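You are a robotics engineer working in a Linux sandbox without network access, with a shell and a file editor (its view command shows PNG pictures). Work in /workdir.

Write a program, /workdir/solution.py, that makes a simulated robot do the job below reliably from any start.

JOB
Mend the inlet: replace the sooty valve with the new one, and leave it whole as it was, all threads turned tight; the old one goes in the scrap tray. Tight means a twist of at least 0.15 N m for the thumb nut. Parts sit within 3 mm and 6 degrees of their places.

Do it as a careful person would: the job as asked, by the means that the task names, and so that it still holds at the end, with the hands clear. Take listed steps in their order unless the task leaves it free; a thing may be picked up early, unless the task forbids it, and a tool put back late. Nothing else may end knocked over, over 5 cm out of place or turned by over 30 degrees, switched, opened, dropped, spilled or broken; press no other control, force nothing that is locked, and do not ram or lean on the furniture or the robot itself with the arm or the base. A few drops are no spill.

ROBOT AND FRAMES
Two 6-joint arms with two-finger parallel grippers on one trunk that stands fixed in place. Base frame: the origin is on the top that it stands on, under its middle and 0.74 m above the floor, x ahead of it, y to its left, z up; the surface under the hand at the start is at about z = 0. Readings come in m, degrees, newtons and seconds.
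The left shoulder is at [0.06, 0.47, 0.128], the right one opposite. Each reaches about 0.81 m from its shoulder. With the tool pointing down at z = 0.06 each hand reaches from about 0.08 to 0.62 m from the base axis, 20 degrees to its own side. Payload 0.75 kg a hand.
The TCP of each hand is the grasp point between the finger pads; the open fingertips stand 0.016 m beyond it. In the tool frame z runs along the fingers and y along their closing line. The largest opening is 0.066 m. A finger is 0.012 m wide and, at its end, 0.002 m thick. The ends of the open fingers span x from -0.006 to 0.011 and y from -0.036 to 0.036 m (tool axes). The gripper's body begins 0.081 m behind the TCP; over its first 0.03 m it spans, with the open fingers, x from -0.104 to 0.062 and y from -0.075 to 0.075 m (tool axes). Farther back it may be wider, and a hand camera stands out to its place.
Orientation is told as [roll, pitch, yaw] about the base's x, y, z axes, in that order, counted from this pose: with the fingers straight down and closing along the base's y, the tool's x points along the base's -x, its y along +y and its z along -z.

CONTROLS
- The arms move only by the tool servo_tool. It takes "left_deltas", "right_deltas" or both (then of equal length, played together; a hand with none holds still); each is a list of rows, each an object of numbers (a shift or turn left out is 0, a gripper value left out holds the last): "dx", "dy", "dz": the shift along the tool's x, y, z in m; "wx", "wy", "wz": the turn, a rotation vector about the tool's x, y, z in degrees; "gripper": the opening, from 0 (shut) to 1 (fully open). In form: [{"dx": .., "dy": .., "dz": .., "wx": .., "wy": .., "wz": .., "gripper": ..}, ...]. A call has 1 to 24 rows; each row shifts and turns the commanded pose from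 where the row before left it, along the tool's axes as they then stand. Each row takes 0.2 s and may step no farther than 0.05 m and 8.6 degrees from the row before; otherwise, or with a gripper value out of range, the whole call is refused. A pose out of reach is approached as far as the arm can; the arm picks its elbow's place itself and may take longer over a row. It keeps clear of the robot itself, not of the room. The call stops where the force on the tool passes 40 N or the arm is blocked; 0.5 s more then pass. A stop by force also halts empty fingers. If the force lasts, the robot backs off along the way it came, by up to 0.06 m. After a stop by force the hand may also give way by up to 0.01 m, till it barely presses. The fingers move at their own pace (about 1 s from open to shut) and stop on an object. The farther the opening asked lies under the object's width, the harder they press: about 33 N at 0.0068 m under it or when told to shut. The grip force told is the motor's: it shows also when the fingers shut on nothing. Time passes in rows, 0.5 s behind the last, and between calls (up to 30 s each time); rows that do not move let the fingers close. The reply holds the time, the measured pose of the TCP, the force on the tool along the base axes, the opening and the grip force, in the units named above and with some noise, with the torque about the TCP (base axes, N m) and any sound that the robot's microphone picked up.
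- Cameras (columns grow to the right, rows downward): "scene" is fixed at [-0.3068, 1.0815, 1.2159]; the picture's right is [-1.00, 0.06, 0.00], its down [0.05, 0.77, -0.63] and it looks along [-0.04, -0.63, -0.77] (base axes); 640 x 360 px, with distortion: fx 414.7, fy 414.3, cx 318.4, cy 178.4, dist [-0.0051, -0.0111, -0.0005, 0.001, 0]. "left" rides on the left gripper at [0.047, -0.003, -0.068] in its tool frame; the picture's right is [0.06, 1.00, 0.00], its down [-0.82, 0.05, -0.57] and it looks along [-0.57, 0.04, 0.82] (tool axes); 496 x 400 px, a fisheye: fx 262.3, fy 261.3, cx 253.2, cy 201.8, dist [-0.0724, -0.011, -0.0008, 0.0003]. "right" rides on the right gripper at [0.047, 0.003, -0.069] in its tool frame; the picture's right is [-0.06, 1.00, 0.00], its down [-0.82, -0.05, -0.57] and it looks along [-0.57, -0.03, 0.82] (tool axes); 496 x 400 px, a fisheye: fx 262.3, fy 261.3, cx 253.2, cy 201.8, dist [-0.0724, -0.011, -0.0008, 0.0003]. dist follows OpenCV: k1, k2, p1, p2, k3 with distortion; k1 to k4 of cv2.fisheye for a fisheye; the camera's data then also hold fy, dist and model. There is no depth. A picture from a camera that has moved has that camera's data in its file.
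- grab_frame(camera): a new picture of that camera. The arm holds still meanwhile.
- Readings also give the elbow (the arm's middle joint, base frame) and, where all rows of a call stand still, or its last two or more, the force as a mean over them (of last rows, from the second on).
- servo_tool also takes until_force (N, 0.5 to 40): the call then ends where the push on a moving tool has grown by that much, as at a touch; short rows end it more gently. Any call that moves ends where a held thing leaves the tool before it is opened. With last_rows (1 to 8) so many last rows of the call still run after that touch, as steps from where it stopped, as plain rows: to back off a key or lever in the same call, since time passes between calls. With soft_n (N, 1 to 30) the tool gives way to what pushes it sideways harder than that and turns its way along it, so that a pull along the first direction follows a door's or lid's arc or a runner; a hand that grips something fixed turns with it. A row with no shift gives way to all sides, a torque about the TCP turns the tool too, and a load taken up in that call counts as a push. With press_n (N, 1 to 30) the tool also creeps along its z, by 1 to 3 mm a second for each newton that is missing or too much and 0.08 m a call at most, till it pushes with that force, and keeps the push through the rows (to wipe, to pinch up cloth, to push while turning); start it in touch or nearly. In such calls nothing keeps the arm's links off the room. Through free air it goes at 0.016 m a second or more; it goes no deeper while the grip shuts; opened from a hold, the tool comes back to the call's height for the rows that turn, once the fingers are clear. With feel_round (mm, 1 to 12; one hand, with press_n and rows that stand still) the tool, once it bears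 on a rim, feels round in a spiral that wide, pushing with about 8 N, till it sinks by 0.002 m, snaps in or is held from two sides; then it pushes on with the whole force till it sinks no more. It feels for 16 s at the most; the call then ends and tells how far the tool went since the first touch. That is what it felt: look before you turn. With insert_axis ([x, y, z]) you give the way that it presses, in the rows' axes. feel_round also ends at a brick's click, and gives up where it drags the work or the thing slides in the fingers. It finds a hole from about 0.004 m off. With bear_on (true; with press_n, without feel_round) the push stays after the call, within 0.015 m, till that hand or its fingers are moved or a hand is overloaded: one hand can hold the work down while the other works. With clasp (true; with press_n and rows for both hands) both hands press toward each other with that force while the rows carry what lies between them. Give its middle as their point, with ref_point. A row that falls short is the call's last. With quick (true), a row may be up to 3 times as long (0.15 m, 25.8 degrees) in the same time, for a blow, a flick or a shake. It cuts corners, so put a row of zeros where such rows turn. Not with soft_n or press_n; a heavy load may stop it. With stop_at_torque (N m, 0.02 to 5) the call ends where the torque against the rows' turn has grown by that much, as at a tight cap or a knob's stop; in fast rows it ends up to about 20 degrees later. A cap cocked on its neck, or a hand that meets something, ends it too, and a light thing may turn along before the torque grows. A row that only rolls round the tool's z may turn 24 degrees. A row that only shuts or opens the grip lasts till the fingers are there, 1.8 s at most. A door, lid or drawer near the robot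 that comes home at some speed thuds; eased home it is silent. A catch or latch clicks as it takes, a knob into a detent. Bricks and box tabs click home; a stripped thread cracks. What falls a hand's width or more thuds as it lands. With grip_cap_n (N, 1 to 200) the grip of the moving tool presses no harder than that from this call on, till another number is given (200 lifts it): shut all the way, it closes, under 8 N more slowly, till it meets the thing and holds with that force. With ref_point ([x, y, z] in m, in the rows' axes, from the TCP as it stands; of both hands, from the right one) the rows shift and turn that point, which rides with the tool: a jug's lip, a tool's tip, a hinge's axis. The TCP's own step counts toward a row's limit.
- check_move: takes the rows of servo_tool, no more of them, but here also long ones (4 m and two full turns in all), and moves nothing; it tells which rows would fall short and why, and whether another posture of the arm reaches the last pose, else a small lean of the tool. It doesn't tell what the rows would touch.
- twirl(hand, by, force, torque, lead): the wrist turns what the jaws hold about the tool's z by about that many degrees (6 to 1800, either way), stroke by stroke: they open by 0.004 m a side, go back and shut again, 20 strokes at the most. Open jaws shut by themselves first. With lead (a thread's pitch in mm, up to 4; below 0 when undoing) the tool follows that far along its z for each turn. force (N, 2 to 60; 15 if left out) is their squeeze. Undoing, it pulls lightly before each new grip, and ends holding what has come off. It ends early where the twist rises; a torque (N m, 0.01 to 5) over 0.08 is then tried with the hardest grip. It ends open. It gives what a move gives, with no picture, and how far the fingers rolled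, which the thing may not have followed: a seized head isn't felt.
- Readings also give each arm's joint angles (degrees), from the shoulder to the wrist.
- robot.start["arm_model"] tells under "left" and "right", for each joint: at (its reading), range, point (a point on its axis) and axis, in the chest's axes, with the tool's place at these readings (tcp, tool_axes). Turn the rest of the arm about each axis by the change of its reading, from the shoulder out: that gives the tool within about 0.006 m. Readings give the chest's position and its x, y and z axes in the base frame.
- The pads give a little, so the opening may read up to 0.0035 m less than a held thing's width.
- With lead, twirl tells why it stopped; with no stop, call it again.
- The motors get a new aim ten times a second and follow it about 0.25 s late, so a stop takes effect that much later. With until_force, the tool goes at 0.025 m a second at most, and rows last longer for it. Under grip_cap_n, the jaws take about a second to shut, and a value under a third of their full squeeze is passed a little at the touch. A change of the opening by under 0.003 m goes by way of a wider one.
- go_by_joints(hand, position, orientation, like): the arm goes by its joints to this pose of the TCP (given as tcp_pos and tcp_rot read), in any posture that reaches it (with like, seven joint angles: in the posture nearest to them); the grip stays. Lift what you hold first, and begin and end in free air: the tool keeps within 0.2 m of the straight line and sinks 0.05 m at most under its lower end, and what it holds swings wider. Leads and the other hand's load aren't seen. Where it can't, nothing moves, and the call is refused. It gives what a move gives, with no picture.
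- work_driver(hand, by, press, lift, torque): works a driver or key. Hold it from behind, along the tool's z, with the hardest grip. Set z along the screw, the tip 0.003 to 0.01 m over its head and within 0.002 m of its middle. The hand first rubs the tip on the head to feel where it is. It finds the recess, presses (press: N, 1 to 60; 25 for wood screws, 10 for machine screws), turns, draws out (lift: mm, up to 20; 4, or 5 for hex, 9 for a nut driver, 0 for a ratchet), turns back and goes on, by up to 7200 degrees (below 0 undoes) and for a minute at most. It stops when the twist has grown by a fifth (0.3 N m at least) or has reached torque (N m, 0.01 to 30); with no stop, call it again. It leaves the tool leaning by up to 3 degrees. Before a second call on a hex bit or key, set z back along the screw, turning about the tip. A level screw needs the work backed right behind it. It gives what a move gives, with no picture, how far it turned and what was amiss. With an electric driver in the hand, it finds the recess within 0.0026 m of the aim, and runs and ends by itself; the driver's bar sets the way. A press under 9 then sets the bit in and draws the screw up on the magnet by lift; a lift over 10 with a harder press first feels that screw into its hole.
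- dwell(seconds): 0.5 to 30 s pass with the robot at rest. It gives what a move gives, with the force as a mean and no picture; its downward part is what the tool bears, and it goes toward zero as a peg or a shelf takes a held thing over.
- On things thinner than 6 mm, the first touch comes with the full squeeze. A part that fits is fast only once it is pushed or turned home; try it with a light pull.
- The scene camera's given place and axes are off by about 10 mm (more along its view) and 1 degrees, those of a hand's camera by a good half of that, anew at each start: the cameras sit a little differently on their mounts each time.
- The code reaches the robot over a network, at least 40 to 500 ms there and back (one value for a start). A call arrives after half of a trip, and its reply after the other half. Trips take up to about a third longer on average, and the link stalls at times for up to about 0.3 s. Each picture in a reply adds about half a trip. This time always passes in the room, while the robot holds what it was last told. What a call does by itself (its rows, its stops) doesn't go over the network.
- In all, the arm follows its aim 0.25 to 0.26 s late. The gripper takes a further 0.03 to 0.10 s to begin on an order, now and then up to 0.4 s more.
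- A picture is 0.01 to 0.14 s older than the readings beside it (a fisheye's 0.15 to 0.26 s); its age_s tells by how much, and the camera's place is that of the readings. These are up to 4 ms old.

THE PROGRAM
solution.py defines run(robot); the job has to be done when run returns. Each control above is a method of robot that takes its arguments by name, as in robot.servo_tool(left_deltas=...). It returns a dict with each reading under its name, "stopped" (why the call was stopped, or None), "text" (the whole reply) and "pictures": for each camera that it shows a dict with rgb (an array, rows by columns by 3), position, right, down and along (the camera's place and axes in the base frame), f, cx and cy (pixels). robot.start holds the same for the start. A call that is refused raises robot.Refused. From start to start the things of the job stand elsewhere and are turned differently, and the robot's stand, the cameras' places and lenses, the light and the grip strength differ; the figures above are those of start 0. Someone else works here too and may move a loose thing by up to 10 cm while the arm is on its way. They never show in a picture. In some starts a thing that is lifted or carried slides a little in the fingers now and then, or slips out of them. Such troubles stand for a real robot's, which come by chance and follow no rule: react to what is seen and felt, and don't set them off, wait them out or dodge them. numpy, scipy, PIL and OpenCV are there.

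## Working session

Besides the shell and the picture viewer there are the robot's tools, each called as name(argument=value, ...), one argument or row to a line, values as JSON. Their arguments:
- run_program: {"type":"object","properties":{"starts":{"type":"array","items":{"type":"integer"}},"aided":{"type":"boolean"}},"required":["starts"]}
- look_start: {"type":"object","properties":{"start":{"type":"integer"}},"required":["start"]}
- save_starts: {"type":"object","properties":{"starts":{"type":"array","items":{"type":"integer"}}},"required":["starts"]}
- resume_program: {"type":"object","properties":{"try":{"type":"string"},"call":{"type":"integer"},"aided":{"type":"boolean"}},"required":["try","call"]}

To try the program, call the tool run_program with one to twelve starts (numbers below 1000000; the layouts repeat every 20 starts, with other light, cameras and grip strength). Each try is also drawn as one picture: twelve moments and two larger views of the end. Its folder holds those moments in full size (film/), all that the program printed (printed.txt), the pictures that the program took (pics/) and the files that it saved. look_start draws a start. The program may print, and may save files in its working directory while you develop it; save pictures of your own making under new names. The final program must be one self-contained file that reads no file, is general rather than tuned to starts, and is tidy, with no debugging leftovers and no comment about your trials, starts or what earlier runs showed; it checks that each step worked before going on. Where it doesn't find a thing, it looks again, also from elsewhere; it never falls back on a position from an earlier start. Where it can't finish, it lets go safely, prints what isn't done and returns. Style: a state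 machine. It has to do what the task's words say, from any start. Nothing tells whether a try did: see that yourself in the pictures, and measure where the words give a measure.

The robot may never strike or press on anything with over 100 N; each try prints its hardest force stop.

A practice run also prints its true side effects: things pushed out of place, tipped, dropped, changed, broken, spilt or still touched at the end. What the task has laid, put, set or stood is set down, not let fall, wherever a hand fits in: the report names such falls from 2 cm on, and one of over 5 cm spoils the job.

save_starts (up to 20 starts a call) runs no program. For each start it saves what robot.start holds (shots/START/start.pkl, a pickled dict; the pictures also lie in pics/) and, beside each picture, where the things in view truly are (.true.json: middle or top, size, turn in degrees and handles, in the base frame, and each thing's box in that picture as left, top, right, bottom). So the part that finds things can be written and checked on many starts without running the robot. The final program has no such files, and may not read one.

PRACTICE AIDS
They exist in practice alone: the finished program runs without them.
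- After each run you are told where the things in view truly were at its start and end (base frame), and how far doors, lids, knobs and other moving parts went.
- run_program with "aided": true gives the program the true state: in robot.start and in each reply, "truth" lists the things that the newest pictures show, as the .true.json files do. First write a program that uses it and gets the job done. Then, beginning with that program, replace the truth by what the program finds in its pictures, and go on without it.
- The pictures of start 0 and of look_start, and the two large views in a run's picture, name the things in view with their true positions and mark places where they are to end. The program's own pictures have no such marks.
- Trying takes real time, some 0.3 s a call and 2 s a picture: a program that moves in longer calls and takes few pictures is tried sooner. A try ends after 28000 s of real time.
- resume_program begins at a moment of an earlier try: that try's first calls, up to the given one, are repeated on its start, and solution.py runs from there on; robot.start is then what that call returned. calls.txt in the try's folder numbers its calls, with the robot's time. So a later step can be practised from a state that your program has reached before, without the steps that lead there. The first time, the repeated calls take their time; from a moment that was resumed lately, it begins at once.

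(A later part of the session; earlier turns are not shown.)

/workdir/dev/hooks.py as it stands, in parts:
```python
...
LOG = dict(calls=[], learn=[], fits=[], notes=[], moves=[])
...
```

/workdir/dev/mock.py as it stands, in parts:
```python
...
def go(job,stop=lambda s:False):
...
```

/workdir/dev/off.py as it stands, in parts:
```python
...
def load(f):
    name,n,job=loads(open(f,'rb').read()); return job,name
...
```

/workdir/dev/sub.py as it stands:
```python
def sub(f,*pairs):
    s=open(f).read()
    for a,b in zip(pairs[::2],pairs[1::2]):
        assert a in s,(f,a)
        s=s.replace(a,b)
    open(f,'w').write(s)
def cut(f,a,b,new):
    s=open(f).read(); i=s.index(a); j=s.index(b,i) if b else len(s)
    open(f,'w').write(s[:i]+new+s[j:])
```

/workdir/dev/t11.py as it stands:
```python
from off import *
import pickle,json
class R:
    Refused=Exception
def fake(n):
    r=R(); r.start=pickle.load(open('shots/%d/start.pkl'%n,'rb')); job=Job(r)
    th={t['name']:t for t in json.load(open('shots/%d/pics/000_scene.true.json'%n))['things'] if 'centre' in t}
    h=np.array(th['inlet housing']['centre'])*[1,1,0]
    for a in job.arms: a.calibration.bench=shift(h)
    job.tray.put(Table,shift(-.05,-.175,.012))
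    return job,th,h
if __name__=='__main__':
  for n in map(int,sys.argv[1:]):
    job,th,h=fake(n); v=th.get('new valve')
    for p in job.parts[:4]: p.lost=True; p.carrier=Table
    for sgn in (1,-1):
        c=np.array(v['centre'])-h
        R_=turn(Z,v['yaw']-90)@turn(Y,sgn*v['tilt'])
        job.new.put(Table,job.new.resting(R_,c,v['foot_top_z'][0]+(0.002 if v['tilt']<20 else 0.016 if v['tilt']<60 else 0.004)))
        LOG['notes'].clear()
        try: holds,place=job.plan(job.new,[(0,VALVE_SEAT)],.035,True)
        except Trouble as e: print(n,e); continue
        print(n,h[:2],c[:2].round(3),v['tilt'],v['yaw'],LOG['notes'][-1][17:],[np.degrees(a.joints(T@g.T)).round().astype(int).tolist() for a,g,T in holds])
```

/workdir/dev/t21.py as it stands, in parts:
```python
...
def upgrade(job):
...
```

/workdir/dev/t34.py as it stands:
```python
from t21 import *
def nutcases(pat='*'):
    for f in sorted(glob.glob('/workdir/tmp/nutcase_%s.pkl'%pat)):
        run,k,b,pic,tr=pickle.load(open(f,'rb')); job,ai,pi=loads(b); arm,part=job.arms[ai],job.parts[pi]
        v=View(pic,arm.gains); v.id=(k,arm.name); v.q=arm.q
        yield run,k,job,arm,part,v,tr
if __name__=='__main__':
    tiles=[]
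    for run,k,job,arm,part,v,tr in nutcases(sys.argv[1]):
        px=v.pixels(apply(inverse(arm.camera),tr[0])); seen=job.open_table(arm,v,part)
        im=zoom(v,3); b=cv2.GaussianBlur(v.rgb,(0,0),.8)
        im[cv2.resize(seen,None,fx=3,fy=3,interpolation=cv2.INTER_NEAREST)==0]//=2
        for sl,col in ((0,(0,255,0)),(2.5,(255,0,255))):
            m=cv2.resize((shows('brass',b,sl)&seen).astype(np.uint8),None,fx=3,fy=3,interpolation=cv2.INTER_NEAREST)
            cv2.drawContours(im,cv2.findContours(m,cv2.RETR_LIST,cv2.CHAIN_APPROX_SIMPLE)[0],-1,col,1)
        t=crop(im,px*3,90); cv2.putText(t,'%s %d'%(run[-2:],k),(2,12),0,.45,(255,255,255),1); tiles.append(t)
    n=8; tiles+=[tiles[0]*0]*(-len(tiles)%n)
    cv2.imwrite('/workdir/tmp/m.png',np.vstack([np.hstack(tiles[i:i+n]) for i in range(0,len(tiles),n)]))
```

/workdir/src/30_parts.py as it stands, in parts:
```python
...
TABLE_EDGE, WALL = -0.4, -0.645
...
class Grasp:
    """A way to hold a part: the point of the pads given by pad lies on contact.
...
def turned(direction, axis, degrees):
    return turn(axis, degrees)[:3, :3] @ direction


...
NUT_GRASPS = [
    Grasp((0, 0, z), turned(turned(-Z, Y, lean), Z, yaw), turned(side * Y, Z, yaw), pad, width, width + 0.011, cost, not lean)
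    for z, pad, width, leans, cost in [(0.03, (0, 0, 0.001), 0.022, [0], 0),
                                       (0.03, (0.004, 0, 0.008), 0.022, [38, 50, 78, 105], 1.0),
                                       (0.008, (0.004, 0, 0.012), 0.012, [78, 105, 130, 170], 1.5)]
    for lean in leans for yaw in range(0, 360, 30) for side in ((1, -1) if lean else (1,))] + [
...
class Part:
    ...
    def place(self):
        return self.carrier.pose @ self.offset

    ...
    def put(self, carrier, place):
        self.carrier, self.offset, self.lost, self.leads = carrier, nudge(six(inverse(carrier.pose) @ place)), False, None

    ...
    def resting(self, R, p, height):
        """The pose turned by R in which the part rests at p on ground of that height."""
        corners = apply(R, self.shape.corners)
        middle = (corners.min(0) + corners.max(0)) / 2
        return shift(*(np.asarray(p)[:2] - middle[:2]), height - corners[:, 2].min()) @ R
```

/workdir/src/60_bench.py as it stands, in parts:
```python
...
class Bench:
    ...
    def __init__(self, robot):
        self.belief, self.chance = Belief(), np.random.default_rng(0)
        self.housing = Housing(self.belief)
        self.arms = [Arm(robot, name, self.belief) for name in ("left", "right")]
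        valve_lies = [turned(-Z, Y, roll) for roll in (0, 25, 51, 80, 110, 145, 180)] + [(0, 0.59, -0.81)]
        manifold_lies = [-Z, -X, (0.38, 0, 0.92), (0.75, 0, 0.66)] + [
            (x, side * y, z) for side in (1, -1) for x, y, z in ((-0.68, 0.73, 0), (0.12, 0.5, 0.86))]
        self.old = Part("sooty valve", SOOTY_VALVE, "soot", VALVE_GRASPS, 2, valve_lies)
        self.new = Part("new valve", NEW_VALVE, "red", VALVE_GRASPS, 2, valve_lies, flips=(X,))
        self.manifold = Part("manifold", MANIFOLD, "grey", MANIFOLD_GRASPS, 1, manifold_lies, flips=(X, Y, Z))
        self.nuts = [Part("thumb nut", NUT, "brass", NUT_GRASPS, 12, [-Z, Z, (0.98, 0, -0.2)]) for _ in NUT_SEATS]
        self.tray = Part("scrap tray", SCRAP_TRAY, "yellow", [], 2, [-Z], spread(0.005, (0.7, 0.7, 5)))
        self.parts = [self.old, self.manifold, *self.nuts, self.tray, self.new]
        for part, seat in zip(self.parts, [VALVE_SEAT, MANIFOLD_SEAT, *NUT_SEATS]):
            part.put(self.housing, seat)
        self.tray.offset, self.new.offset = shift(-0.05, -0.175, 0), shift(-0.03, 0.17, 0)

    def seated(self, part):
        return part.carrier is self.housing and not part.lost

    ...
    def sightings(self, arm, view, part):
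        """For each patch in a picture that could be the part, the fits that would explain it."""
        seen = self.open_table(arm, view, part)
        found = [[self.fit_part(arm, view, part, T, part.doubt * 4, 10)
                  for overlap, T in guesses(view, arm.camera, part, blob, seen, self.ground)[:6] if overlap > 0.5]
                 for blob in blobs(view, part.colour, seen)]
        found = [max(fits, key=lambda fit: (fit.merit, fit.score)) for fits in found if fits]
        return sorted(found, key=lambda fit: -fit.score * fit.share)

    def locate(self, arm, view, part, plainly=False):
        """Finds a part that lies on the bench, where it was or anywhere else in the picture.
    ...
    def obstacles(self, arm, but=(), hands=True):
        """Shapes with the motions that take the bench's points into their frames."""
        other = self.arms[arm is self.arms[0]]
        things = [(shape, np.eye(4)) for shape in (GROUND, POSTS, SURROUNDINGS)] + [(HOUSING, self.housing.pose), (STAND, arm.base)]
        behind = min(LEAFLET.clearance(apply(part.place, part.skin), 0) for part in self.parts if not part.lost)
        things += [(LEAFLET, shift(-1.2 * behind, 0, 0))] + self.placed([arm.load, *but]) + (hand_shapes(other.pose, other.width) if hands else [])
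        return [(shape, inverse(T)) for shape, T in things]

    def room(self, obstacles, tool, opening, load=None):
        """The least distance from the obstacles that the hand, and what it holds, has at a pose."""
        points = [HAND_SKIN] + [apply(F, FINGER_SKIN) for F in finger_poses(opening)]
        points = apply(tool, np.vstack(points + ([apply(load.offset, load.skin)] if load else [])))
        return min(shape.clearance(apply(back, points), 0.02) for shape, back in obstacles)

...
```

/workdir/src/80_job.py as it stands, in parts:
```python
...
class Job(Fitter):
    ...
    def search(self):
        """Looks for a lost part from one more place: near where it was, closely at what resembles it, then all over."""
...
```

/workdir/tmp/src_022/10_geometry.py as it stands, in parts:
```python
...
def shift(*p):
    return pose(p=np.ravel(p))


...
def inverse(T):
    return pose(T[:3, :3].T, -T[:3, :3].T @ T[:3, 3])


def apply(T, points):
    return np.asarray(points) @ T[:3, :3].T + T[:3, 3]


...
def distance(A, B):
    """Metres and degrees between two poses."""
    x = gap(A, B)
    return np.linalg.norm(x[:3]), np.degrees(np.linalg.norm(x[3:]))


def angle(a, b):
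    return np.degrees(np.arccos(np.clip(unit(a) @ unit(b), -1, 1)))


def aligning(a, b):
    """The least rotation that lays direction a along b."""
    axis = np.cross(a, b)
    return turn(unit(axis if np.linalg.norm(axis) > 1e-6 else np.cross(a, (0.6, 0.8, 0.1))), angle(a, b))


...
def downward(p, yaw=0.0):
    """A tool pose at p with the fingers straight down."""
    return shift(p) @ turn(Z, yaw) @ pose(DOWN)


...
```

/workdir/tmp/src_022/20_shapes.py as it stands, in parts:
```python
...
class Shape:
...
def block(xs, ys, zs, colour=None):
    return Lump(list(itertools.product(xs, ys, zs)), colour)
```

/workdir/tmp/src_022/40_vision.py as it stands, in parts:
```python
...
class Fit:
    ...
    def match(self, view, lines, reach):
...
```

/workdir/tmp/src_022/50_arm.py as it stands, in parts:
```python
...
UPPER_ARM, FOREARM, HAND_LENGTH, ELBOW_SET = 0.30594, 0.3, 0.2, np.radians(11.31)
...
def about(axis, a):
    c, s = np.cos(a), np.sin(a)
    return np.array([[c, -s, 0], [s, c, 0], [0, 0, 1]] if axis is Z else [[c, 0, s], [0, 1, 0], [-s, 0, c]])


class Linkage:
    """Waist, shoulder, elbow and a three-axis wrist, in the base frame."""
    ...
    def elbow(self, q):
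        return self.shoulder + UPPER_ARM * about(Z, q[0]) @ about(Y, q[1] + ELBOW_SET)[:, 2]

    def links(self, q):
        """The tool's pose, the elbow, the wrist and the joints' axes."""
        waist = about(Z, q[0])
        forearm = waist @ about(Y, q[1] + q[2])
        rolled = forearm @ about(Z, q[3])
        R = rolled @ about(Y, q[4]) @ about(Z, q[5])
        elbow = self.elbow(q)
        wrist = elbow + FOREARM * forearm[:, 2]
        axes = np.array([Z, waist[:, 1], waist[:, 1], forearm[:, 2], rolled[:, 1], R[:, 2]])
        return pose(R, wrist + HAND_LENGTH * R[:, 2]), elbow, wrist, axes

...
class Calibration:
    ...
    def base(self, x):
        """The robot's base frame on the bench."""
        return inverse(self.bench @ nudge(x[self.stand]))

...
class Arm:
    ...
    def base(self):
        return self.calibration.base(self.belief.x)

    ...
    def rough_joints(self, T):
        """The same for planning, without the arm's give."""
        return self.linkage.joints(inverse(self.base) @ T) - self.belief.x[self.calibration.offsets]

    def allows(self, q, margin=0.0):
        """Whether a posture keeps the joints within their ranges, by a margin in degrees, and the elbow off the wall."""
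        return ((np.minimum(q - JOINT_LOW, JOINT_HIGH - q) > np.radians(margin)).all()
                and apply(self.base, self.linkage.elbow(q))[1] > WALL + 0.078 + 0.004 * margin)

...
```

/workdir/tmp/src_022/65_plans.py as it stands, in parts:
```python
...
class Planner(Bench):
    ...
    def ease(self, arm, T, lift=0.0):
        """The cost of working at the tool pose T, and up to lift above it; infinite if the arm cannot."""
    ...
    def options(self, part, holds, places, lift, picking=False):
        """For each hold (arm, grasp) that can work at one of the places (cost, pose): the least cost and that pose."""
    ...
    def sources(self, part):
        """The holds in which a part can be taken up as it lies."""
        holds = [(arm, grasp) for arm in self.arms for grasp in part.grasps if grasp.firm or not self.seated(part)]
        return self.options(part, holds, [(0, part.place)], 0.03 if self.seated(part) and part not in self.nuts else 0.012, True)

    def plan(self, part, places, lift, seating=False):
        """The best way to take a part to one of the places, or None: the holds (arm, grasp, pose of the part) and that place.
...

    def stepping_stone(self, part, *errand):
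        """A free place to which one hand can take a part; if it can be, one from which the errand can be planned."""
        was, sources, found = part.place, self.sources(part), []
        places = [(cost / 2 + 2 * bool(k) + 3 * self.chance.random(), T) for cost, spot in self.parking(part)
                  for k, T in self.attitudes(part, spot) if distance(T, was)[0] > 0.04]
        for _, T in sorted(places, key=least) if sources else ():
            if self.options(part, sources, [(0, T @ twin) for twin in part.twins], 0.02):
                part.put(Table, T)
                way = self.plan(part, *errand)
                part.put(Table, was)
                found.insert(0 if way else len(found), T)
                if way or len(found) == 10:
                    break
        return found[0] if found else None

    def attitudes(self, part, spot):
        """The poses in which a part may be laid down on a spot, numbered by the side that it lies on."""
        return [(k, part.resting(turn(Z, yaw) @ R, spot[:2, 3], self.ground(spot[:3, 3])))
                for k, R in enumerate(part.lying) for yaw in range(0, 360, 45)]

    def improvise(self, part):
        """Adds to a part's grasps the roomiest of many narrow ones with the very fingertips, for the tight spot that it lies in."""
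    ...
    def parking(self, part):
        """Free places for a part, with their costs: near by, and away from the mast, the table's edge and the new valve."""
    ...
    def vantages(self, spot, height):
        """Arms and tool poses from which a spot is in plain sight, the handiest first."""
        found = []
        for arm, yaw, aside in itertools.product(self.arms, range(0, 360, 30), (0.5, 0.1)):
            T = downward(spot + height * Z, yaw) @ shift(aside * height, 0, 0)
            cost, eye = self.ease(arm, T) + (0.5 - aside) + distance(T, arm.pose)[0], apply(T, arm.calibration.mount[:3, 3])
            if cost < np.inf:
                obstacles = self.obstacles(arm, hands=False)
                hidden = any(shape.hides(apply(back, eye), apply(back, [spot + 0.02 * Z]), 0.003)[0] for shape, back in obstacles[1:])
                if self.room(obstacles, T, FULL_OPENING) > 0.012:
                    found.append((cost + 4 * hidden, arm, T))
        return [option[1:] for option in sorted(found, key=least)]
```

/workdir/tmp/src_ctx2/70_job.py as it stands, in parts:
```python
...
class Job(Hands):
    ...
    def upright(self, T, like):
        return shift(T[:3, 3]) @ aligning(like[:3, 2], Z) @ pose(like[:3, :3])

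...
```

```bash
cd /workdir/dev; awk '$1>=335 && $1<=372' ../runs/023_start55/notes.txt | cut -c1-150 | head -50; cat > t29.py <<'EOF'
from t34 import *
for run,k,job,arm,part,v,tr in nutcases('023_start55_361'):
    print(tr, job.arms[0].base[:3,3], apply(inverse(job.arms[0].base),tr[0]))
    job.locate(arm,v,part,plainly=True); print(v.hints)
    for h in (0.12,0.15,0.18):
        print(h,[(a.name,(T[:3,3]*1000).round()) for a,T in job.vantages(v.hints[0],h)])
    part.put(Table,job.sightings(arm,v,part)[0].place); print(len(job.sources(part)))
EOF
python3 t29.py
```

```text
336 look r 136/152 corr [-0.1 0.3 -0.1 -0.1 0. -0.1] slid [0. 0. 0.] at [1 -57 200]
339 look l 152/178 corr [-0.2 -0.4 -0.3 0. -0.1 -0.1] slid [0. 0. 0.] at [13 60 235]
341 look l 129/143 corr [0.3 -0.3 0. 0. 0. 0.1] slid [0. 0. 0.] at [1 61 196]
341 == search
343 look l 91/99 corr [-0.8 0.5 -0.6 0.1 0.1 0.] slid [0. 0. 0.] at [-104 112 231]
343 found thumb nut False [-116.5 -22.3 239.1 4.5 97.1 95.9]
343 == search
343 == search
346 look r 99/107 corr [-0.5 -0.7 0.3 -0.1 0. 0.] slid [0. 0. 0.] at [-106 -120 226]
346 found thumb nut False [-116.5 -22.3 239.1 4.5 97.1 95.9]
346 == search
348 look r 136/164 corr [0.7 -0.1 0.3 0.1 0. 0.] slid [0. 0.1 0.] at [-15 0 230]
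348 found thumb nut False [-116.5 -22.3 239.1 4.5 97.1 95.9]
348 == search
351 look r 110/121 corr [0.3 0.8 -0.2 0. -0.1 0.] slid [0. 0. 0.] at [14 -98 230]
351 found thumb nut False [-116.5 -22.3 239.1 4.5 97.1 95.9]
351 == search
353 look r 30/41 corr [-0.4 -0.5 -0.9 -0.1 0.1 0.1] slid [0. 0. 0.] at [-73 -281 231]
353 found thumb nut False [-116.5 -22.3 239.1 4.5 97.1 95.9]
353 == search
357 look l 67/82 corr [-1. 0.8 -0.7 0.1 0.1 -0.2] slid [0. 0. 0.] at [-131 298 229]
357 found thumb nut False [-116.5 -22.3 239.1 4.5 97.1 95.9]
357 == search
361 look r 12/12 corr [0. 0. 0. 0. 0. 0.] slid [0. 0. 0.] at [-357 -100 221]
361 fit thumb nut 23/25 moved [1.5 -0.8 -1.9 -1. 0.4 3.6] tilt 79
361 found thumb nut False [-116.5 -22.3 239.1 4.5 97.1 95.9]
361 == search
361 == search
363 look r 31/37 corr [-0.2 0.3 -0.4 0. 0. 0.] slid [0. 0. 0.] at [-29 -235 229]
363 found thumb nut False [-116.5 -22.3 239.1 4.5 97.1 95.9]
363 == search
366 look l 32/33 corr [0.5 1.2 0.5 -0.1 -0.1 0.2] slid [0. 0. 0.] at [15 280 229]
366 found thumb nut False [-116.5 -22.3 239.1 4.5 97.1 95.9]
366 == search
370 look r 41/45 corr [0.3 -0.4 -0.1 0. 0. -0.1] slid [0. 0. 0.] at [-198 -238 230]
370 found thumb nut False [-116.5 -22.3 239.1 4.5 97.1 95.9]
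370 == search
(array([-0.222, -0.064,  0.009]), 80) [-0.2564  0.0337  0.0023] [ 0.0357 -0.0972  0.007 ]
[array([-0.2189, -0.0598,  0.0084])]
0.12 []
0.15 [('right', array([-219., -135.,  158.])), ('right', array([-181., -125.,  158.]))]
0.18 [('right', array([-219., -150.,  188.])), ('right', array([-174., -138.,  188.])), ('right', array([-141., -105.,  188.]))]
0
```

```bash
cd /workdir/dev; cat > t29.py <<'EOF'
from t34 import *
for run,k,job,arm,part,v,tr in nutcases('023_start55_361'):
    part.put(Table,job.sightings(arm,v,part)[0].place); print(part.place.round(3))
    out=[]
    for a in job.arms:
        ob=job.obstacles(a,[part],hands=False)
        for i,g in enumerate(part.grasps):
            T=part.place@g.T
            if T[2,2]<-.35:
                e=job.ease(a,T,.012)
                rs=[min(job.room([o],T@shift(0,0,-b),g.opening) for b in (0,.02)) for o in ob]
                out.append((-min(rs),a.name,i,round(e,1),int(np.argmin(rs)),T[:3,2].round(2),np.degrees(a.rough_joints(T)).round()))
    for o in sorted(out,key=least)[:25]: print(round(-o[0],4),*o[1:])
    job.improvise(part); print(len(job.sources(part)))
EOF
python3 t29.py
```

```text
[[ 0.16  -0.554  0.817 -0.237]
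 [ 0.093  0.832  0.546 -0.072]
 [-0.983 -0.011  0.185  0.004]
 [ 0.     0.     0.     1.   ]]
0.0005 left 206 inf 0 [ 0.01  0.31 -0.95] [-92.  72.  11.  -1. 113. -41.]
0.0005 right 206 2.5 0 [ 0.01  0.31 -0.95] [ 95.   8. 126.  -8.  28. 152.]
-0.001 left 209 inf 0 [-0.14  0.5  -0.86] [-89.  74.  11. -11. 123. 137.]
-0.001 right 209 2.5 0 [-0.14  0.5  -0.86] [ 90.   5. 134.  37.  12. -76.]
-0.0011 left 208 inf 9 [-0.14  0.5  -0.86] [-89.  74.  11. -11. 123. -43.]
-0.0011 right 208 2.6 9 [-0.14  0.5  -0.86] [ 89.   5. 136.  42.  12.  99.]
-0.0015 left 169 inf 0 [ 0.65  0.42 -0.63] [-104.   78.   11.   39.  124. -128.]
-0.0015 right 169 3.3 0 [ 0.65  0.42 -0.63] [121.  21. 124. -70.  57. 135.]
-0.0018 left 211 inf 0 [-0.28  0.65 -0.7 ] [-87.  76.  11. -22. 132. 132.]
-0.0018 right 211 4.1 0 [-0.28  0.65 -0.7 ] [  83.    7.  142.  112.   23. -156.]
-0.003 left 204 2.6 4 [ 0.16  0.09 -0.98] [-95.  61.  30.   8.  93. -42.]
-0.0033 left 122 inf 0 [-0.3   0.37 -0.88] [-87.  73.  11. -20. 116.  44.]
-0.0033 right 122 inf 0 [-0.3   0.37 -0.88] [  85.    8.  131.   43.   27. -176.]
-0.0033 left 123 inf 0 [-0.3   0.37 -0.88] [ -87.   73.   11.  -20.  116. -136.]
-0.0033 right 123 0.7 0 [-0.3   0.37 -0.88] [ 84.   9. 129.  43.  28.   4.]
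-0.0051 left 147 inf 0 [ 0.08  0.62 -0.78] [ -93.   75.   11.    1.  130. -129.]
-0.0051 right 147 inf 0 [ 0.08  0.62 -0.78] [ 101.    5.  141. -114.   11.  174.]
-0.0051 left 74 inf 0 [-0.3   0.37 -0.88] [-86.  73.  11. -20. 116.  45.]
-0.0051 right 74 inf 0 [-0.3   0.37 -0.88] [  82.   10.  127.   42.   29. -177.]
-0.0051 left 75 inf 0 [-0.3   0.37 -0.88] [ -85.   73.   11.  -20.  116. -134.]
-0.0051 right 75 0.5 0 [-0.3   0.37 -0.88] [ 82.  11. 126.  42.  30.   3.]
-0.0065 left 99 inf 0 [ 0.08  0.62 -0.78] [ -92.   75.   11.    2.  130. -127.]
-0.0065 right 99 inf 0 [ 0.08  0.62 -0.78] [  97.    6.  138. -117.    8.  173.]
-0.0065 left 50 1.4 0 [-0.63  0.03 -0.78] [-78.  58.  45. -39.  86.  56.]
-0.0065 right 50 inf 0 [-0.63  0.03 -0.78] [  74.   24.  108.   39.   65. -179.]
23
```

```bash
cd /workdir; python3 - <<'EOF'
import glob,re,collections
R=collections.defaultdict(list)
for f in sorted(glob.glob('runs/02[123]_*/notes.txt')):
    L=open(f).read().split('\n')
    for i,l in enumerate(L):
        m=re.match(r'(\d+) found (.*) True',l)
        if m:
            n=m.group(1); fits=[tuple(map(int,re.search(r'(\d+)/(\d+)',x).groups())) for x in L[max(0,i-80):i] if x.startswith(n+' fit')]
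            z=[x for x in L[max(0,i-90):i] if x.startswith(n+' look')][-1].split()[-1][:-1]
            b=max(fits,key=lambda g:g[0]**2/g[1])
            R[m.group(2),int(z)<200].append('%d/%d'%b+('(%s:%s)'%(f[14:16],n) if b[0]<40 and 'nut' not in m.group(2) else ''))
for k,v in sorted(R.items()): print(k,' '.join(v))
EOF
```

```text
('manifold', False) 45/52 37/51(18:166) 39/54(18:302) 40/54 20/28(19:164) 39/48(26:265) 49/68 44/52
('manifold', True) 21/37(20:304) 77/90 74/85 80/95 73/91 86/101 88/99
('new valve', False) 20/22(13:18) 76/77 53/61 74/76 42/53 55/59 59/60 52/60 33/35(19:16) 59/61 26/28(22:19) 70/75 67/68 61/67 62/63 56/60 58/62 51/59 68/69 54/56 89/89 57/57 41/54 58/63 44/53 74/75 64/67 57/60 51/57 58/61 55/60 44/62 71/74 85/91
('new valve', True) 100/104 105/107 56/56 75/92 70/83 105/107 71/84 96/97 46/54 26/39(54:293) 44/53 105/108 20/25(58:226) 48/51 32/53(62:18) 41/52 82/99
('scrap tray', False) 71/112 79/113 63/71 90/115 75/116 89/112 76/104 85/114 85/100 62/77 54/81 61/87 70/78 70/80 69/76 66/76 71/78 65/74 67/75 73/77 72/77 69/75 72/76 71/76 61/73 71/77 64/73 71/76 65/73 66/76 70/74 72/77 67/75 70/77 70/75 70/80
('scrap tray', True) 119/133
('sooty valve', False) 43/53 42/45 40/42 43/45 42/57
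('sooty valve', True) 44/47
('thumb nut', True) 24/26 24/24 24/24 26/26 20/21 30/37 31/34 40/41 27/32 29/32 32/32 41/41 30/31 40/42 43/44
```

```bash
cd /workdir/dev; python3 - <<'EOF'
from sub import *
sub('src/65_plans.py','''        for arm, yaw, aside in itertools.product(self.arms, range(0, 360, 30), (0.5, 0.1)):
            T = downward(spot + height * Z, yaw) @ shift(aside * height, 0, 0)
            cost, eye = self.ease(arm, T) + (0.5 - aside) + distance(T, arm.pose)[0], apply(T, arm.calibration.mount[:3, 3])
''','''        for arm, yaw, aside, more in itertools.product(self.arms, range(0, 360, 30), (0.5, 0.1), (0, 0.03, 0.06)):
            T = downward(spot + (height + more) * Z, yaw) @ shift(aside * (height + more), 0, 0)
            cost = self.ease(arm, T) + (0.5 - aside) + distance(T, arm.pose)[0] + 100 * more
            eye = apply(T, arm.calibration.mount[:3, 3])
''')
EOF
cat sub.py; ls ../runs/023_start62/state_* | tail -30 | xargs -n1 basename | tr '\n' ' '; grep -E " plan | == |TROUB|DROP" ../runs/023_start62/notes.txt | grep -v "none at" | awk '$1>330' | cut -c1-120 | head -60
```

```text
def sub(f,*pairs):
    s=open(f).read()
    for a,b in zip(pairs[::2],pairs[1::2]):
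        assert a in s,(f,a)
        s=s.replace(a,b)
    open(f,'w').write(s)
def cut(f,a,b,new):
    s=open(f).read(); i=s.index(a); j=s.index(b,i) if b else len(s)
    open(f,'w').write(s[:i]+new+s[j:])
state_233.pkl state_239.pkl state_248.pkl state_250.pkl state_301.pkl state_327.pkl state_330.pkl state_334.pkl state_343.pkl state_346.pkl state_348.pkl state_368.pkl state_408.pkl state_475.pkl state_491.pkl state_497.pkl state_506.pkl state_508.pkl state_511.pkl state_513.pkl state_531.pkl state_550.pkl state_570.pkl state_586.pkl state_603.pkl state_622.pkl state_641.pkl state_659.pkl state_679.pkl state_696.pkl 334 == survey
343 == search
346 == search
348 == start_nut
348 == rearrange
348 plan thumb nut right g8 [70. -200. 12.] to [-0. 37. 117.] cpu 0.9
348 plan thumb nut right g33 [60. -98. 12.] to [70. -200. 12.] cpu 0.9
368 == start_nut
368 plan thumb nut right g1 [72. -198. 13.] to [0. 38. 117.] cpu 0.9
408 == tighten
408 plan thumb nut left g3 [-0. 37. 121.] to [-0. 37. 121.] cpu 0.7
475 == start_nut
475 plan thumb nut right g2 [70. -329. 0.] to [-0. -38. 117.] cpu 0.7
489 DROP thumb nut [1. -37. 155.]
491 TROUBLE dropped the thumb nut
491 == recover
497 == survey
506 == search
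508 == search
511 == search
513 == start_nut
513 == rearrange
513 plan thumb nut right g194 [80. -149. 49.] to [-0. -330. 36.] cpu 0.9
531 == start_nut
531 == rearrange
531 plan thumb nut right g194 [2. -328. 37.] to [70. -330. 36.] cpu 0.8
550 == start_nut
550 == rearrange
550 plan thumb nut right g194 [71. -330. 37.] to [0. -330. 36.] cpu 1.2
570 == start_nut
570 == rearrange
570 plan thumb nut right g185 [2. -329. 37.] to [70. -200. 48.] cpu 1.3
586 == start_nut
586 == rearrange
586 plan thumb nut right g198 [72. -200. 48.] to [70. -330. 36.] cpu 1.4
603 == start_nut
603 == rearrange
603 plan thumb nut right g198 [71. -329. 36.] to [-0. -330. 36.] cpu 1.2
622 == start_nut
622 == rearrange
622 plan thumb nut right g198 [0. -329. 36.] to [70. -330. 36.] cpu 1.2
641 == start_nut
641 == rearrange
641 plan thumb nut right g198 [73. -328. 36.] to [0. -330. 36.] cpu 1.6
659 == start_nut
659 == rearrange
659 plan thumb nut right g187 [1. -330. 37.] to [-165. -200. 36.] cpu 1.5
679 == start_nut
679 == rearrange
679 plan thumb nut right g187 [-165. -199. 36.] to [-165. -240. 36.] cpu 1.6
696 == start_nut
696 == give_upTraceback (most recent call last):
  File "<stdin>", line 2, in <module>
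  File "/workdir/dev/sub.py", line 2, in sub
    s=open(f).read()
      ~~~~^^^
FileNotFoundError: [Errno 2] No such file or directory: 'src/65_plans.py'
```

```bash
cd /workdir; PYTHONPATH=dev python3 - <<'EOF'
from sub import *
sub('src/65_plans.py','''        for arm, yaw, aside in itertools.product(self.arms, range(0, 360, 30), (0.5, 0.1)):
            T = downward(spot + height * Z, yaw) @ shift(aside * height, 0, 0)
            cost, eye = self.ease(arm, T) + (0.5 - aside) + distance(T, arm.pose)[0], apply(T, arm.calibration.mount[:3, 3])
''','''        for arm, yaw, aside, more in itertools.product(self.arms, range(0, 360, 30), (0.5, 0.1), (0, 0.03, 0.06)):
            T = downward(spot + (height + more) * Z, yaw) @ shift(aside * (height + more), 0, 0)
            cost = self.ease(arm, T) + (0.5 - aside) + distance(T, arm.pose)[0] + 100 * more
            eye = apply(T, arm.calibration.mount[:3, 3])
''',
'''        places = [(cost / 2 + 2 * bool(k) + 3 * self.chance.random(), T) for cost, spot in self.parking(part)
                  for k, T in self.attitudes(part, spot) if distance(T, was)[0] > 0.04]''',
'''        places = [(cost / 2 + angle(T[:3, 2], Z) / 25 + 3 * self.chance.random(), T) for cost, spot in self.parking(part)
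                  for _, T in self.attitudes(part, spot) if distance(T, was)[0] > 0.04]''',
'''A free place to which one hand can take a part; if it can be, one from which the errand can be planned.''',
'''A free place to which one hand can take a part: one from which the errand can be planned, else the most upright.''')
sub('src/30_parts.py','[78, 105, 130, 170]','[78, 105, 120, 170]')
sub('src/60_bench.py','if overlap > 0.5]','if overlap > 0.38]')
EOF
cd dev; cat > t36.py <<'EOF'
from mock import *
from t21 import upgrade
for f in sys.argv[1:]:
    job,_=load(f); upgrade(job); os.chdir('/tmp/mock'); job.errands=[]
    nut=next(n for n in job.nuts if not job.seated(n))
    print(go(job,lambda st:job.seated(nut)))
    print('\n'.join(x[:110] for x in LOG['notes'] if ' plan ' in x and 'none' not in x))
EOF
time python3 t36.py /workdir/runs/023_start62/state_513.pkl /workdir/runs/023_start62/state_531.pkl /workdir/runs/023_start62/state_679.pkl
```

```text
['REARR 0.29', 'REARR 0.12', 'REARR 0.12', 'REARR 0.24', 'REARR 0.22', 'REARR 0.12', 'REARR FAIL too many rearrangements']
0 plan thumb nut right g194 [80. -149. 49.] to [-0. -330. 36.] cpu 1.3
0 plan thumb nut right g194 [-0. -330. 36.] to [70. -330. 36.] cpu 1.0
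0 plan thumb nut right g194 [70. -330. 36.] to [0. -330. 36.] cpu 1.1
0 plan thumb nut right g185 [-0. -330. 36.] to [70. -200. 48.] cpu 1.0
0 plan thumb nut right g198 [70. -200. 48.] to [70. -330. 36.] cpu 1.2
0 plan thumb nut right g200 [70. -330. 36.] to [-0. -330. 36.] cpu 1.3
['REARR 0.11', 'REARR 0.12', 'REARR 0.24', 'REARR 0.22', 'REARR 0.12', 'REARR 0.18', 'REARR FAIL too many rearrangements']
0 plan thumb nut right g194 [2. -328. 37.] to [70. -330. 36.] cpu 0.9
0 plan thumb nut right g194 [70. -330. 36.] to [0. -330. 36.] cpu 1.3
0 plan thumb nut right g185 [-0. -330. 36.] to [70. -200. 48.] cpu 1.0
0 plan thumb nut right g198 [70. -200. 48.] to [70. -330. 36.] cpu 1.5
0 plan thumb nut right g200 [70. -330. 36.] to [-0. -330. 36.] cpu 1.4
0 plan thumb nut right g170 [-0. -330. 36.] to [-80. -330. 36.] cpu 1.7
['start_nut FAIL the left arm finds no clear way']
0 plan thumb nut left g160 [-165. -199. 36.] right g5 [-14. 219. 158.] to [-0. -38. 117.] cpu 13.4
real	6m3.759s
user	6m3.265s
sys	0m0.201s
```

```bash
cd /workdir/dev; cat > t29.py <<'EOF'
from mock import *
from t21 import upgrade
job,_=load('/workdir/runs/023_start62/state_531.pkl'); upgrade(job)
nut=next(n for n in job.nuts if not job.seated(n)); print(nut.place.round(3), len(nut.grasps), nut.grasps[160] is NUT_GRASPS[160])
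def table(T,idx):
    for a in job.arms[1:]:
        ob=job.obstacles(a,[nut],hands=False)
        for i in idx:
            g=nut.grasps[i]; G=T@g.T
            if G[2,2]<-.35: print(i,'ease %.1f'%job.ease(a,G,.012),'room %.1f'%(1000*min(job.room(ob,G@shift(0,0,-b),g.opening) for b in (0,.02))),G[:3,2].round(2),'x',G[:3,0].round(2),np.degrees(a.rough_joints(G)).round())
table(nut.place,range(156,180)); print()
table(nut.resting(nut.lying[2],(0.07,-.2),.012),range(156,180))
EOF
python3 t29.py
```

```text
[[ 0.252  0.968 -0.004  0.002]
 [ 0.967 -0.252 -0.02  -0.328]
 [-0.021  0.001 -1.     0.037]
 [ 0.     0.     0.     1.   ]] 252 True
156 ease inf room -4.5 [-0.22 -0.85 -0.48] x [ 0.12  0.47 -0.88] [ 58.  24. 120. -20.  93. 171.]
157 ease 0.0 room -28.1 [-0.22 -0.85 -0.48] x [-0.12 -0.47  0.88] [ 58.  26. 119. -19.  92.  -8.]
158 ease inf room -11.4 [-0.61 -0.63 -0.48] x [ 0.35  0.34 -0.87] [ 43.  26. 116.  -7.  96. 180.]
159 ease 0.0 room -31.6 [-0.61 -0.63 -0.48] x [-0.35 -0.34  0.87] [ 43.  28. 115.  -7.  95.   1.]
160 ease inf room -56.5 [-0.84 -0.24 -0.49] x [ 0.48  0.11 -0.87] [  29.   25.  118.    7.   94. -170.]
161 ease 0.0 room -59.5 [-0.84 -0.24 -0.49] x [-0.48 -0.11  0.87] [ 28.  26. 117.   6.  94.  10.]
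162 ease 2.2 room -21.1 [-0.84  0.21 -0.5 ] x [ 0.48 -0.14 -0.87] [  14.   21.  125.   19.   88. -163.]
163 ease 0.0 room -26.8 [-0.84  0.21 -0.5 ] x [-0.48  0.14  0.87] [ 13.  22. 125.  19.  87.  17.]
164 ease 2.0 room -2.1 [-0.62  0.6  -0.51] x [ 0.35 -0.37 -0.86] [  -1.   14.  137.   32.   79. -159.]
165 ease 0.1 room -25.1 [-0.62  0.6  -0.51] x [-0.35  0.37  0.86] [ -2.  16. 137.  32.  78.  20.]
166 ease 2.0 room -11.8 [-0.23  0.82 -0.52] x [ 0.13 -0.5  -0.86] [ -15.    6.  152.   46.   69. -159.]
167 ease 0.0 room -23.6 [-0.23  0.82 -0.52] x [-0.13  0.5   0.86] [-16.   9. 152.  46.  68.  19.]
168 ease inf room -48.0 [ 0.22  0.83 -0.52] x [-0.13 -0.5  -0.86] [ -29.   -3.  169.   64.   61. -164.]
169 ease inf room -48.1 [ 0.22  0.83 -0.52] x [0.13 0.5  0.86] [-31.   0. 169.  64.  60.  12.]
170 ease inf room -75.4 [ 0.61  0.61 -0.51] x [-0.35 -0.37 -0.86] [ -33.  -22.  187.   89.   55. -162.]
171 ease inf room -70.8 [ 0.61  0.61 -0.51] x [0.35 0.37 0.86] [-46.  -2. 187.  89.  57.  -7.]
172 ease inf room -70.4 [ 0.83  0.22 -0.51] x [-0.49 -0.15 -0.86] [115.  -6. 176. -79.  60. 170.]
173 ease inf room -72.1 [ 0.83  0.22 -0.51] x [0.49 0.15 0.86] [118.  -1. 176. -79.  59.  -5.]
174 ease 2.4 room -13.7 [ 0.84 -0.23 -0.5 ] x [-0.49  0.11 -0.87] [102.   4. 158. -60.  67. 164.]
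175 ease 0.4 room -27.1 [ 0.84 -0.23 -0.5 ] x [ 0.49 -0.11  0.87] [103.   7. 158. -60.  66. -13.]
176 ease 2.2 room -6.0 [ 0.61 -0.62 -0.49] x [-0.36  0.33 -0.87] [ 88.  13. 143. -45.  76. 163.]
177 ease 0.0 room -28.2 [ 0.61 -0.62 -0.49] x [ 0.36 -0.33  0.87] [ 88.  15. 142. -45.  75. -16.]
178 ease 2.2 room -4.9 [ 0.23 -0.85 -0.48] x [-0.14  0.46 -0.88] [ 73.  20. 129. -32.  85. 165.]
179 ease 0.0 room -28.5 [ 0.23 -0.85 -0.48] x [ 0.14 -0.46  0.88] [ 73.  21. 129. -32.  85. -14.]

166 ease 0.2 room -31.4 [ 0.64 -0.43 -0.63] x [0.76 0.25 0.6 ] [ 81.  20. 122. -52.  69. -73.]
167 ease 0.3 room -6.6 [ 0.64 -0.43 -0.63] x [-0.76 -0.25 -0.6 ] [ 80.  20. 121. -52.  70. 105.]
168 ease 0.1 room -4.8 [ 0.66 -0.   -0.75] x [0.75 0.   0.66] [ 78.   5. 141. -69.  43. -48.]
169 ease 1.0 room -2.4 [ 0.66 -0.   -0.75] x [-0.75 -0.   -0.66] [ 77.   4. 140. -69.  43. 130.]
170 ease 1.9 room -31.4 [ 0.64  0.43 -0.63] x [ 0.76 -0.25  0.6 ] [  69.   -0.  159. -133.   33.   20.]
171 ease 4.1 room -3.8 [ 0.64  0.43 -0.63] x [-0.76  0.25 -0.6 ] [  67.   -2.  158. -134.   31. -162.]
```

```bash
cd /workdir/dev; cat > t29.py <<'EOF'
from off import *
job,_=load('/workdir/runs/023_start62/state_531.pkl'); nut=job.nuts[0]
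G0=[(Shape([block((-1,1),(-1,1),(-.1,0))]),np.eye(4))]
for lean in (115,120,125,130,135,140,150):
    row=[]
    for down in (Z,(0.98,0,-.2),(1,0,0),(0.94,0,.34)):
        T=nut.resting(aligning(np.array(down,float),-Z),(0,0),0); r=[]
        for side in (1,-1):
            r.append(max(job.room(G0,T@g.T,g.opening) for yaw in range(0,360,30) for g in [Grasp((0,0,.008),turned(turned(-Z,Y,lean),Z,yaw),turned(side*Y,Z,yaw),(0.004,0,0.012),.012,.023,1)]))
        row.append('%5.1f %5.1f'%tuple(1000*np.array(r)))
    print(lean,' | '.join(row))
EOF
python3 t29.py
```

```text
115  -2.2 -37.2 |   2.9   2.0 |   6.5   5.9 |  16.4  16.2
120   5.8 -25.9 |  -1.6   1.8 |   6.4   5.6 |  16.1  15.8
125  14.1 -14.1 | -14.0   1.6 |   6.2   5.4 |  15.8  15.4
130  20.0  -2.0 | -26.3  -0.7 |   5.6   5.2 |  15.6  15.1
135  20.0  10.3 | -38.3  -9.0 |  -6.9   5.0 |  15.4  14.8
140  20.0  20.0 | -49.6 -17.2 | -19.2   4.9 |  15.2  14.5
150  20.0  20.0 | -49.7 -33.0 | -43.1 -11.4 |  14.2  14.0
```

```bash
cd /workdir; PYTHONPATH=dev python3 - <<'EOF'
from sub import *
sub('src/30_parts.py','[78, 105, 120, 170]','[78, 105, 130, 170]')
sub('src/60_bench.py','[-Z, Z, (0.98, 0, -0.2)]','[-Z, Z, (0.98, 0, -0.2), X]','self.ground)[:6] if','self.ground)[:8] if')
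EOF
cd dev; (OMP_NUM_THREADS=1 python3 t36.py /workdir/runs/023_start62/state_513.pkl > ../tmp/a.txt &  OMP_NUM_THREADS=1 python3 t36.py /workdir/runs/023_start62/state_679.pkl > ../tmp/b.txt; wait); cat ../tmp/a.txt ../tmp/b.txt
```

```text
['REARR 1.39', 'start_nut FAIL the right arm finds no clear way']
0 plan thumb nut left g204 [-179. 226. 11.] right g6 [-106. 221. 110.] to [-0. -38. 117.] cpu 14.2
0 plan thumb nut right g168 [80. -149. 49.] to [-179. 226. 11.] cpu 0.9
0 plan thumb nut left g204 [-179. 226. 11.] right g6 [-106. 221. 110.] to [-0. -38. 117.] cpu 12.7
['REARR 0.17', 'start_nut 1.34']
0 plan thumb nut left g246 [-183. -240. 11.] right g5 [-24. 222. 160.] to [-0. -38. 117.] cpu 6.0
0 plan thumb nut right g160 [-165. -199. 36.] to [-183. -240. 11.] cpu 0.9
0 plan thumb nut left g230 [-183. -240. 11.] right g1 [-112. 137. 159.] to [-0. -38. 117.] cpu 5.5
```

```bash
cd /workdir/dev; cat > t29.py <<'EOF'
from off import *
out=[]
for d in sorted(glob.glob('/workdir/runs/02[123]_*')):
    L=pickle.load(open(d+'/log.pkl','rb')); best=(9,)
    for m in L['moves']:
        lk=Linkage(np.array([.06,.47 if m['arm']=='left' else -.47,.128]))
        T,e,w,_=lk.links(m['goal']); P=np.linspace(e,w,12); dd=np.linalg.norm(P[:,:2],axis=1).min()
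        best=min(best,(round(dd,3),d[-2:],m['n'],m['arm'],str(m['stopped'])[:30],round(1000*np.linalg.norm(m['miss'][:3]))))
    out.append(best)
for o in sorted(out)[:8]: print(o)
EOF
python3 t29.py
```

```text
(np.float64(0.08), '22', 527, 'right', 'None', 14)
(np.float64(0.091), '62', 216, 'right', 'None', 15)
(np.float64(0.112), '41', 255, 'right', 'None', 11)
(np.float64(0.12), '18', 191, 'left', 'None', 4)
(np.float64(0.12), '44', 474, 'right', 'None', 7)
(np.float64(0.12), '56', 23, 'right', 'None', 10)
(np.float64(0.122), '63', 278, 'left', 'None', 4)
(np.float64(0.125), '13', 510, 'right', 'None', 1)
```

```bash
cd /workdir; PYTHONPATH=dev python3 - <<'EOF'
from sub import *
sub('src/50_arm.py','''    def links(self, q):''','''    def off_mast(self, q):
        """How far the upper arm and the forearm keep from the mast's axis."""
        outward, reach = about(Z, q[0])[:2, 0], UPPER_ARM * np.sin(q[1] + ELBOW_SET) + FOREARM * np.sin(q[1] + q[2])
        return np.linalg.norm(self.shoulder[:2] + min(max(0, -self.shoulder[:2] @ outward), reach) * outward)

    def links(self, q):''',
'''by a margin in degrees, and the elbow off the wall."""''','''by a margin in degrees, and the arm off wall and mast."""''',
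'''                and apply(self.base, self.linkage.elbow(q))[1] > WALL + 0.078 + 0.004 * margin)''',
'''                and min(apply(self.base, self.linkage.elbow(q))[1] - WALL, self.linkage.off_mast(q)) > 0.078 + 0.004 * margin)''')
EOF
cd dev; (OMP_NUM_THREADS=1 python3 t36.py /workdir/runs/023_start62/state_513.pkl > ../tmp/a.txt &  OMP_NUM_THREADS=1 python3 t36.py /workdir/runs/023_start62/state_679.pkl > ../tmp/b.txt; wait); cat ../tmp/a.txt ../tmp/b.txt;  grep -E "DROP|TROUB|found" ../runs/023_start58/notes.txt | cut -c1-90 | awk '$1>190' | head -14; cat show.py | head -30
```

```text
['REARR 0.51', 'REARR 0.34', 'REARR 0.21', 'REARR 0.22', 'REARR 0.12', 'REARR 0.19', 'start_nut 0.43']
0 plan thumb nut right g168 [80. -149. 49.] to [-179. -226. 11.] cpu 0.9
0 plan thumb nut right g120 [-179. -226. 11.] to [0. -312. 6.] cpu 2.0
0 plan thumb nut right g120 [-0. -312. 6.] to [52. -330. 6.] cpu 1.3
0 plan thumb nut right g72 [52. -330. 6.] to [14. -316. 6.] cpu 1.7
0 plan thumb nut right g72 [14. -316. 6.] to [70. -312. 6.] cpu 1.3
0 plan thumb nut right g0 [-0. -330. 0.] to [-0. -38. 117.] cpu 0.9
0 plan thumb nut right g24 [70. -312. 6.] to [-0. -330. 0.] cpu 1.2
0 plan thumb nut right g9 [-0. -330. 0.] to [-0. -38. 117.] cpu 1.1
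['REARR 0.17', 'REARR 0.09', 'REARR 0.41', 'start_nut 0.29']
0 plan thumb nut right g160 [-165. -199. 36.] to [-183. -240. 11.] cpu 0.8
0 plan thumb nut right g113 [-183. -240. 11.] to [-183. -280. 6.] cpu 1.6
0 plan thumb nut right g8 [70. -160. 12.] to [-0. -38. 117.] cpu 1.6
0 plan thumb nut right g40 [-183. -280. 6.] to [70. -160. 12.] cpu 1.1
0 plan thumb nut right g5 [70. -160. 12.] to [-0. -38. 117.] cpu 1.5
206 DROP new valve [8. 3. 141.]
208 TROUBLE dropped the new valve
224 found new valve False [6.9 3.2 146.7 -0.6 -0.6 0.5]
226 found new valve True [28.9 -25.5 50. -3.1 -18.9 -1.]
230 TROUBLE the new valve is not where it was
248 found new valve False [28.9 -25.5 50. -3.1 -18.9 -1.]
252 found new valve False [28.9 -25.5 50. -3.1 -18.9 -1.]
255 found new valve False [28.9 -25.5 50. -3.1 -18.9 -1.]
258 found new valve False [28.9 -25.5 50. -3.1 -18.9 -1.]
261 found new valve False [28.9 -25.5 50. -3.1 -18.9 -1.]
265 found new valve False [28.9 -25.5 50. -3.1 -18.9 -1.]
269 found new valve False [28.9 -25.5 50. -3.1 -18.9 -1.]
272 found new valve False [28.9 -25.5 50. -3.1 -18.9 -1.]
274 found new valve False [28.9 -25.5 50. -3.1 -18.9 -1.]
"""python3 dev/show.py RUN ids [-s scale] [-c cols] [-k crop] : pictures with the last fits drawn"""
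import sys,glob,pickle,cv2,numpy as np,argparse
sys.path.insert(0,'/workdir/dev')
from mont import mont
a=argparse.ArgumentParser();a.add_argument('run');a.add_argument('ids',nargs='*');a.add_argument('-c',type=int,default=3);a.add_argument('-s',type=float,default=1.3);a.add_argument('-k',type=int,nargs=4);a.add_argument('-n',action='store_true');a.add_argument('-o',default='tmp/m.png');a.add_argument('-m',type=int,default=3)
a=a.parse_args()
d=sorted(glob.glob('runs/%s*'%a.run))[0]
L=pickle.load(open(d+'/log.pkl','rb'))
fs=sorted(glob.glob(d+'/pics/*.png'),key=lambda f:int(f.split('/')[-1].split('_')[0]))
num=lambda f:int(f.split('/')[-1].split('_')[0])
calls=[c[0] for c in L['calls'] if c[1]=='grab_frame'];fs=[f for f in fs if num(f)>0];order=dict(zip(fs,calls));fs=list(order);num=order.get
if a.ids: fs=[f for i in a.ids for f in fs if int(i.split('-')[0])<=num(f)<=int(i.split('-')[-1])]
ims=[];s=a.s
for f in fs:
    im=cv2.resize(cv2.imread(f),None,fx=s,fy=s,interpolation=cv2.INTER_CUBIC)
    F=[x for x in L['fits'] if x['id'] and x['id'][0]==num(f) and x.get('keep',True)][-a.m:]
    if not a.n:
      for x in F:
        for p in x['all']: cv2.circle(im,tuple(((p+.5)*s-.5).round().astype(int)),1,(255,0,255),-1)
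        for p,e in zip(x['px'],x['misses']): cv2.circle(im,tuple(((p+.5)*s-.5).round().astype(int)),1,(0,255,0) if abs(e)<1 else (0,255,255) if e>0 else (0,0,255),-1)
    if a.k: im=im[int(a.k[1]*s):int(a.k[3]*s),int(a.k[0]*s):int(a.k[2]*s)].copy()
    cv2.putText(im,str(num(f))+f.split('_')[-1][0]+' '+' '.join('%d/%d'%(x['good'],x['sought']) for x in F),(3,14),0,0.5,(0,255,255),1)
    ims.append(im)
mont(ims,a.o,a.c)
```

```bash
cd /workdir; PYTHONPATH=dev python3 - <<'EOF'
from sub import *
cut('src/65_plans.py','    def stepping_stone','    def attitudes','''    def stepping_stone(self, part, *errand):
        """A free place to which one hand can take a part.

        Best is one from which the errand can be planned, next one from which the part can be stood upright.
        """
        def serves(sources, places):
            return self.options(part, sources, [(0, T @ twin) for T in places for twin in part.twins], 0.02)

        was, sources, spots, found = part.place, self.sources(part), self.parking(part), []
        places = [(cost / 2 + angle(T[:3, 2], Z) / 25 + 3 * self.chance.random(), T) for cost, spot in spots
                  for _, T in self.attitudes(part, spot) if distance(T, was)[0] > 0.04]
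        for _, T in sorted(places, key=least) if sources else ():
            if serves(sources, [T]):
                part.put(Table, T)
                found.append((0 if self.plan(part, *errand) else 1 if serves(self.sources(part), [spot for _, spot in spots]) else 2, T))
                part.put(Table, was)
                if found[-1][0] == 0 or len(found) == 12:
                    break
        return min(found, key=least, default=(None, None))[1]

''')
EOF
cd dev; (OMP_NUM_THREADS=1 python3 t36.py /workdir/runs/023_start62/state_513.pkl > ../tmp/a.txt &  OMP_NUM_THREADS=1 python3 t36.py /workdir/runs/023_start62/state_679.pkl > ../tmp/b.txt; wait); cat ../tmp/a.txt ../tmp/b.txt; cd ..; python3 dev/show.py 023_start58 214-226 -n -c 3 -s 1
```

```text
['REARR 0.51', 'REARR 0.33', 'REARR 0.19', 'start_nut 0.44']
0 plan thumb nut right g168 [80. -149. 49.] to [-179. -226. 11.] cpu 1.0
0 plan thumb nut right g120 [-179. -226. 11.] to [-14. -316. 6.] cpu 2.0
0 plan thumb nut right g11 [70. -330. 0.] to [-0. -38. 117.] cpu 1.4
0 plan thumb nut right g49 [-14. -316. 6.] to [70. -330. 0.] cpu 1.3
0 plan thumb nut right g9 [70. -330. 0.] to [-0. -38. 117.] cpu 1.4
['REARR 0.17', 'REARR 0.09', 'REARR 0.41', 'start_nut 0.29']
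0 plan thumb nut right g160 [-165. -199. 36.] to [-183. -240. 11.] cpu 1.0
0 plan thumb nut right g113 [-183. -240. 11.] to [-183. -280. 6.] cpu 1.6
0 plan thumb nut right g8 [70. -160. 12.] to [-0. -38. 117.] cpu 1.3
0 plan thumb nut right g40 [-183. -280. 6.] to [70. -160. 12.] cpu 1.0
0 plan thumb nut right g5 [70. -160. 12.] to [-0. -38. 117.] cpu 1.5
```

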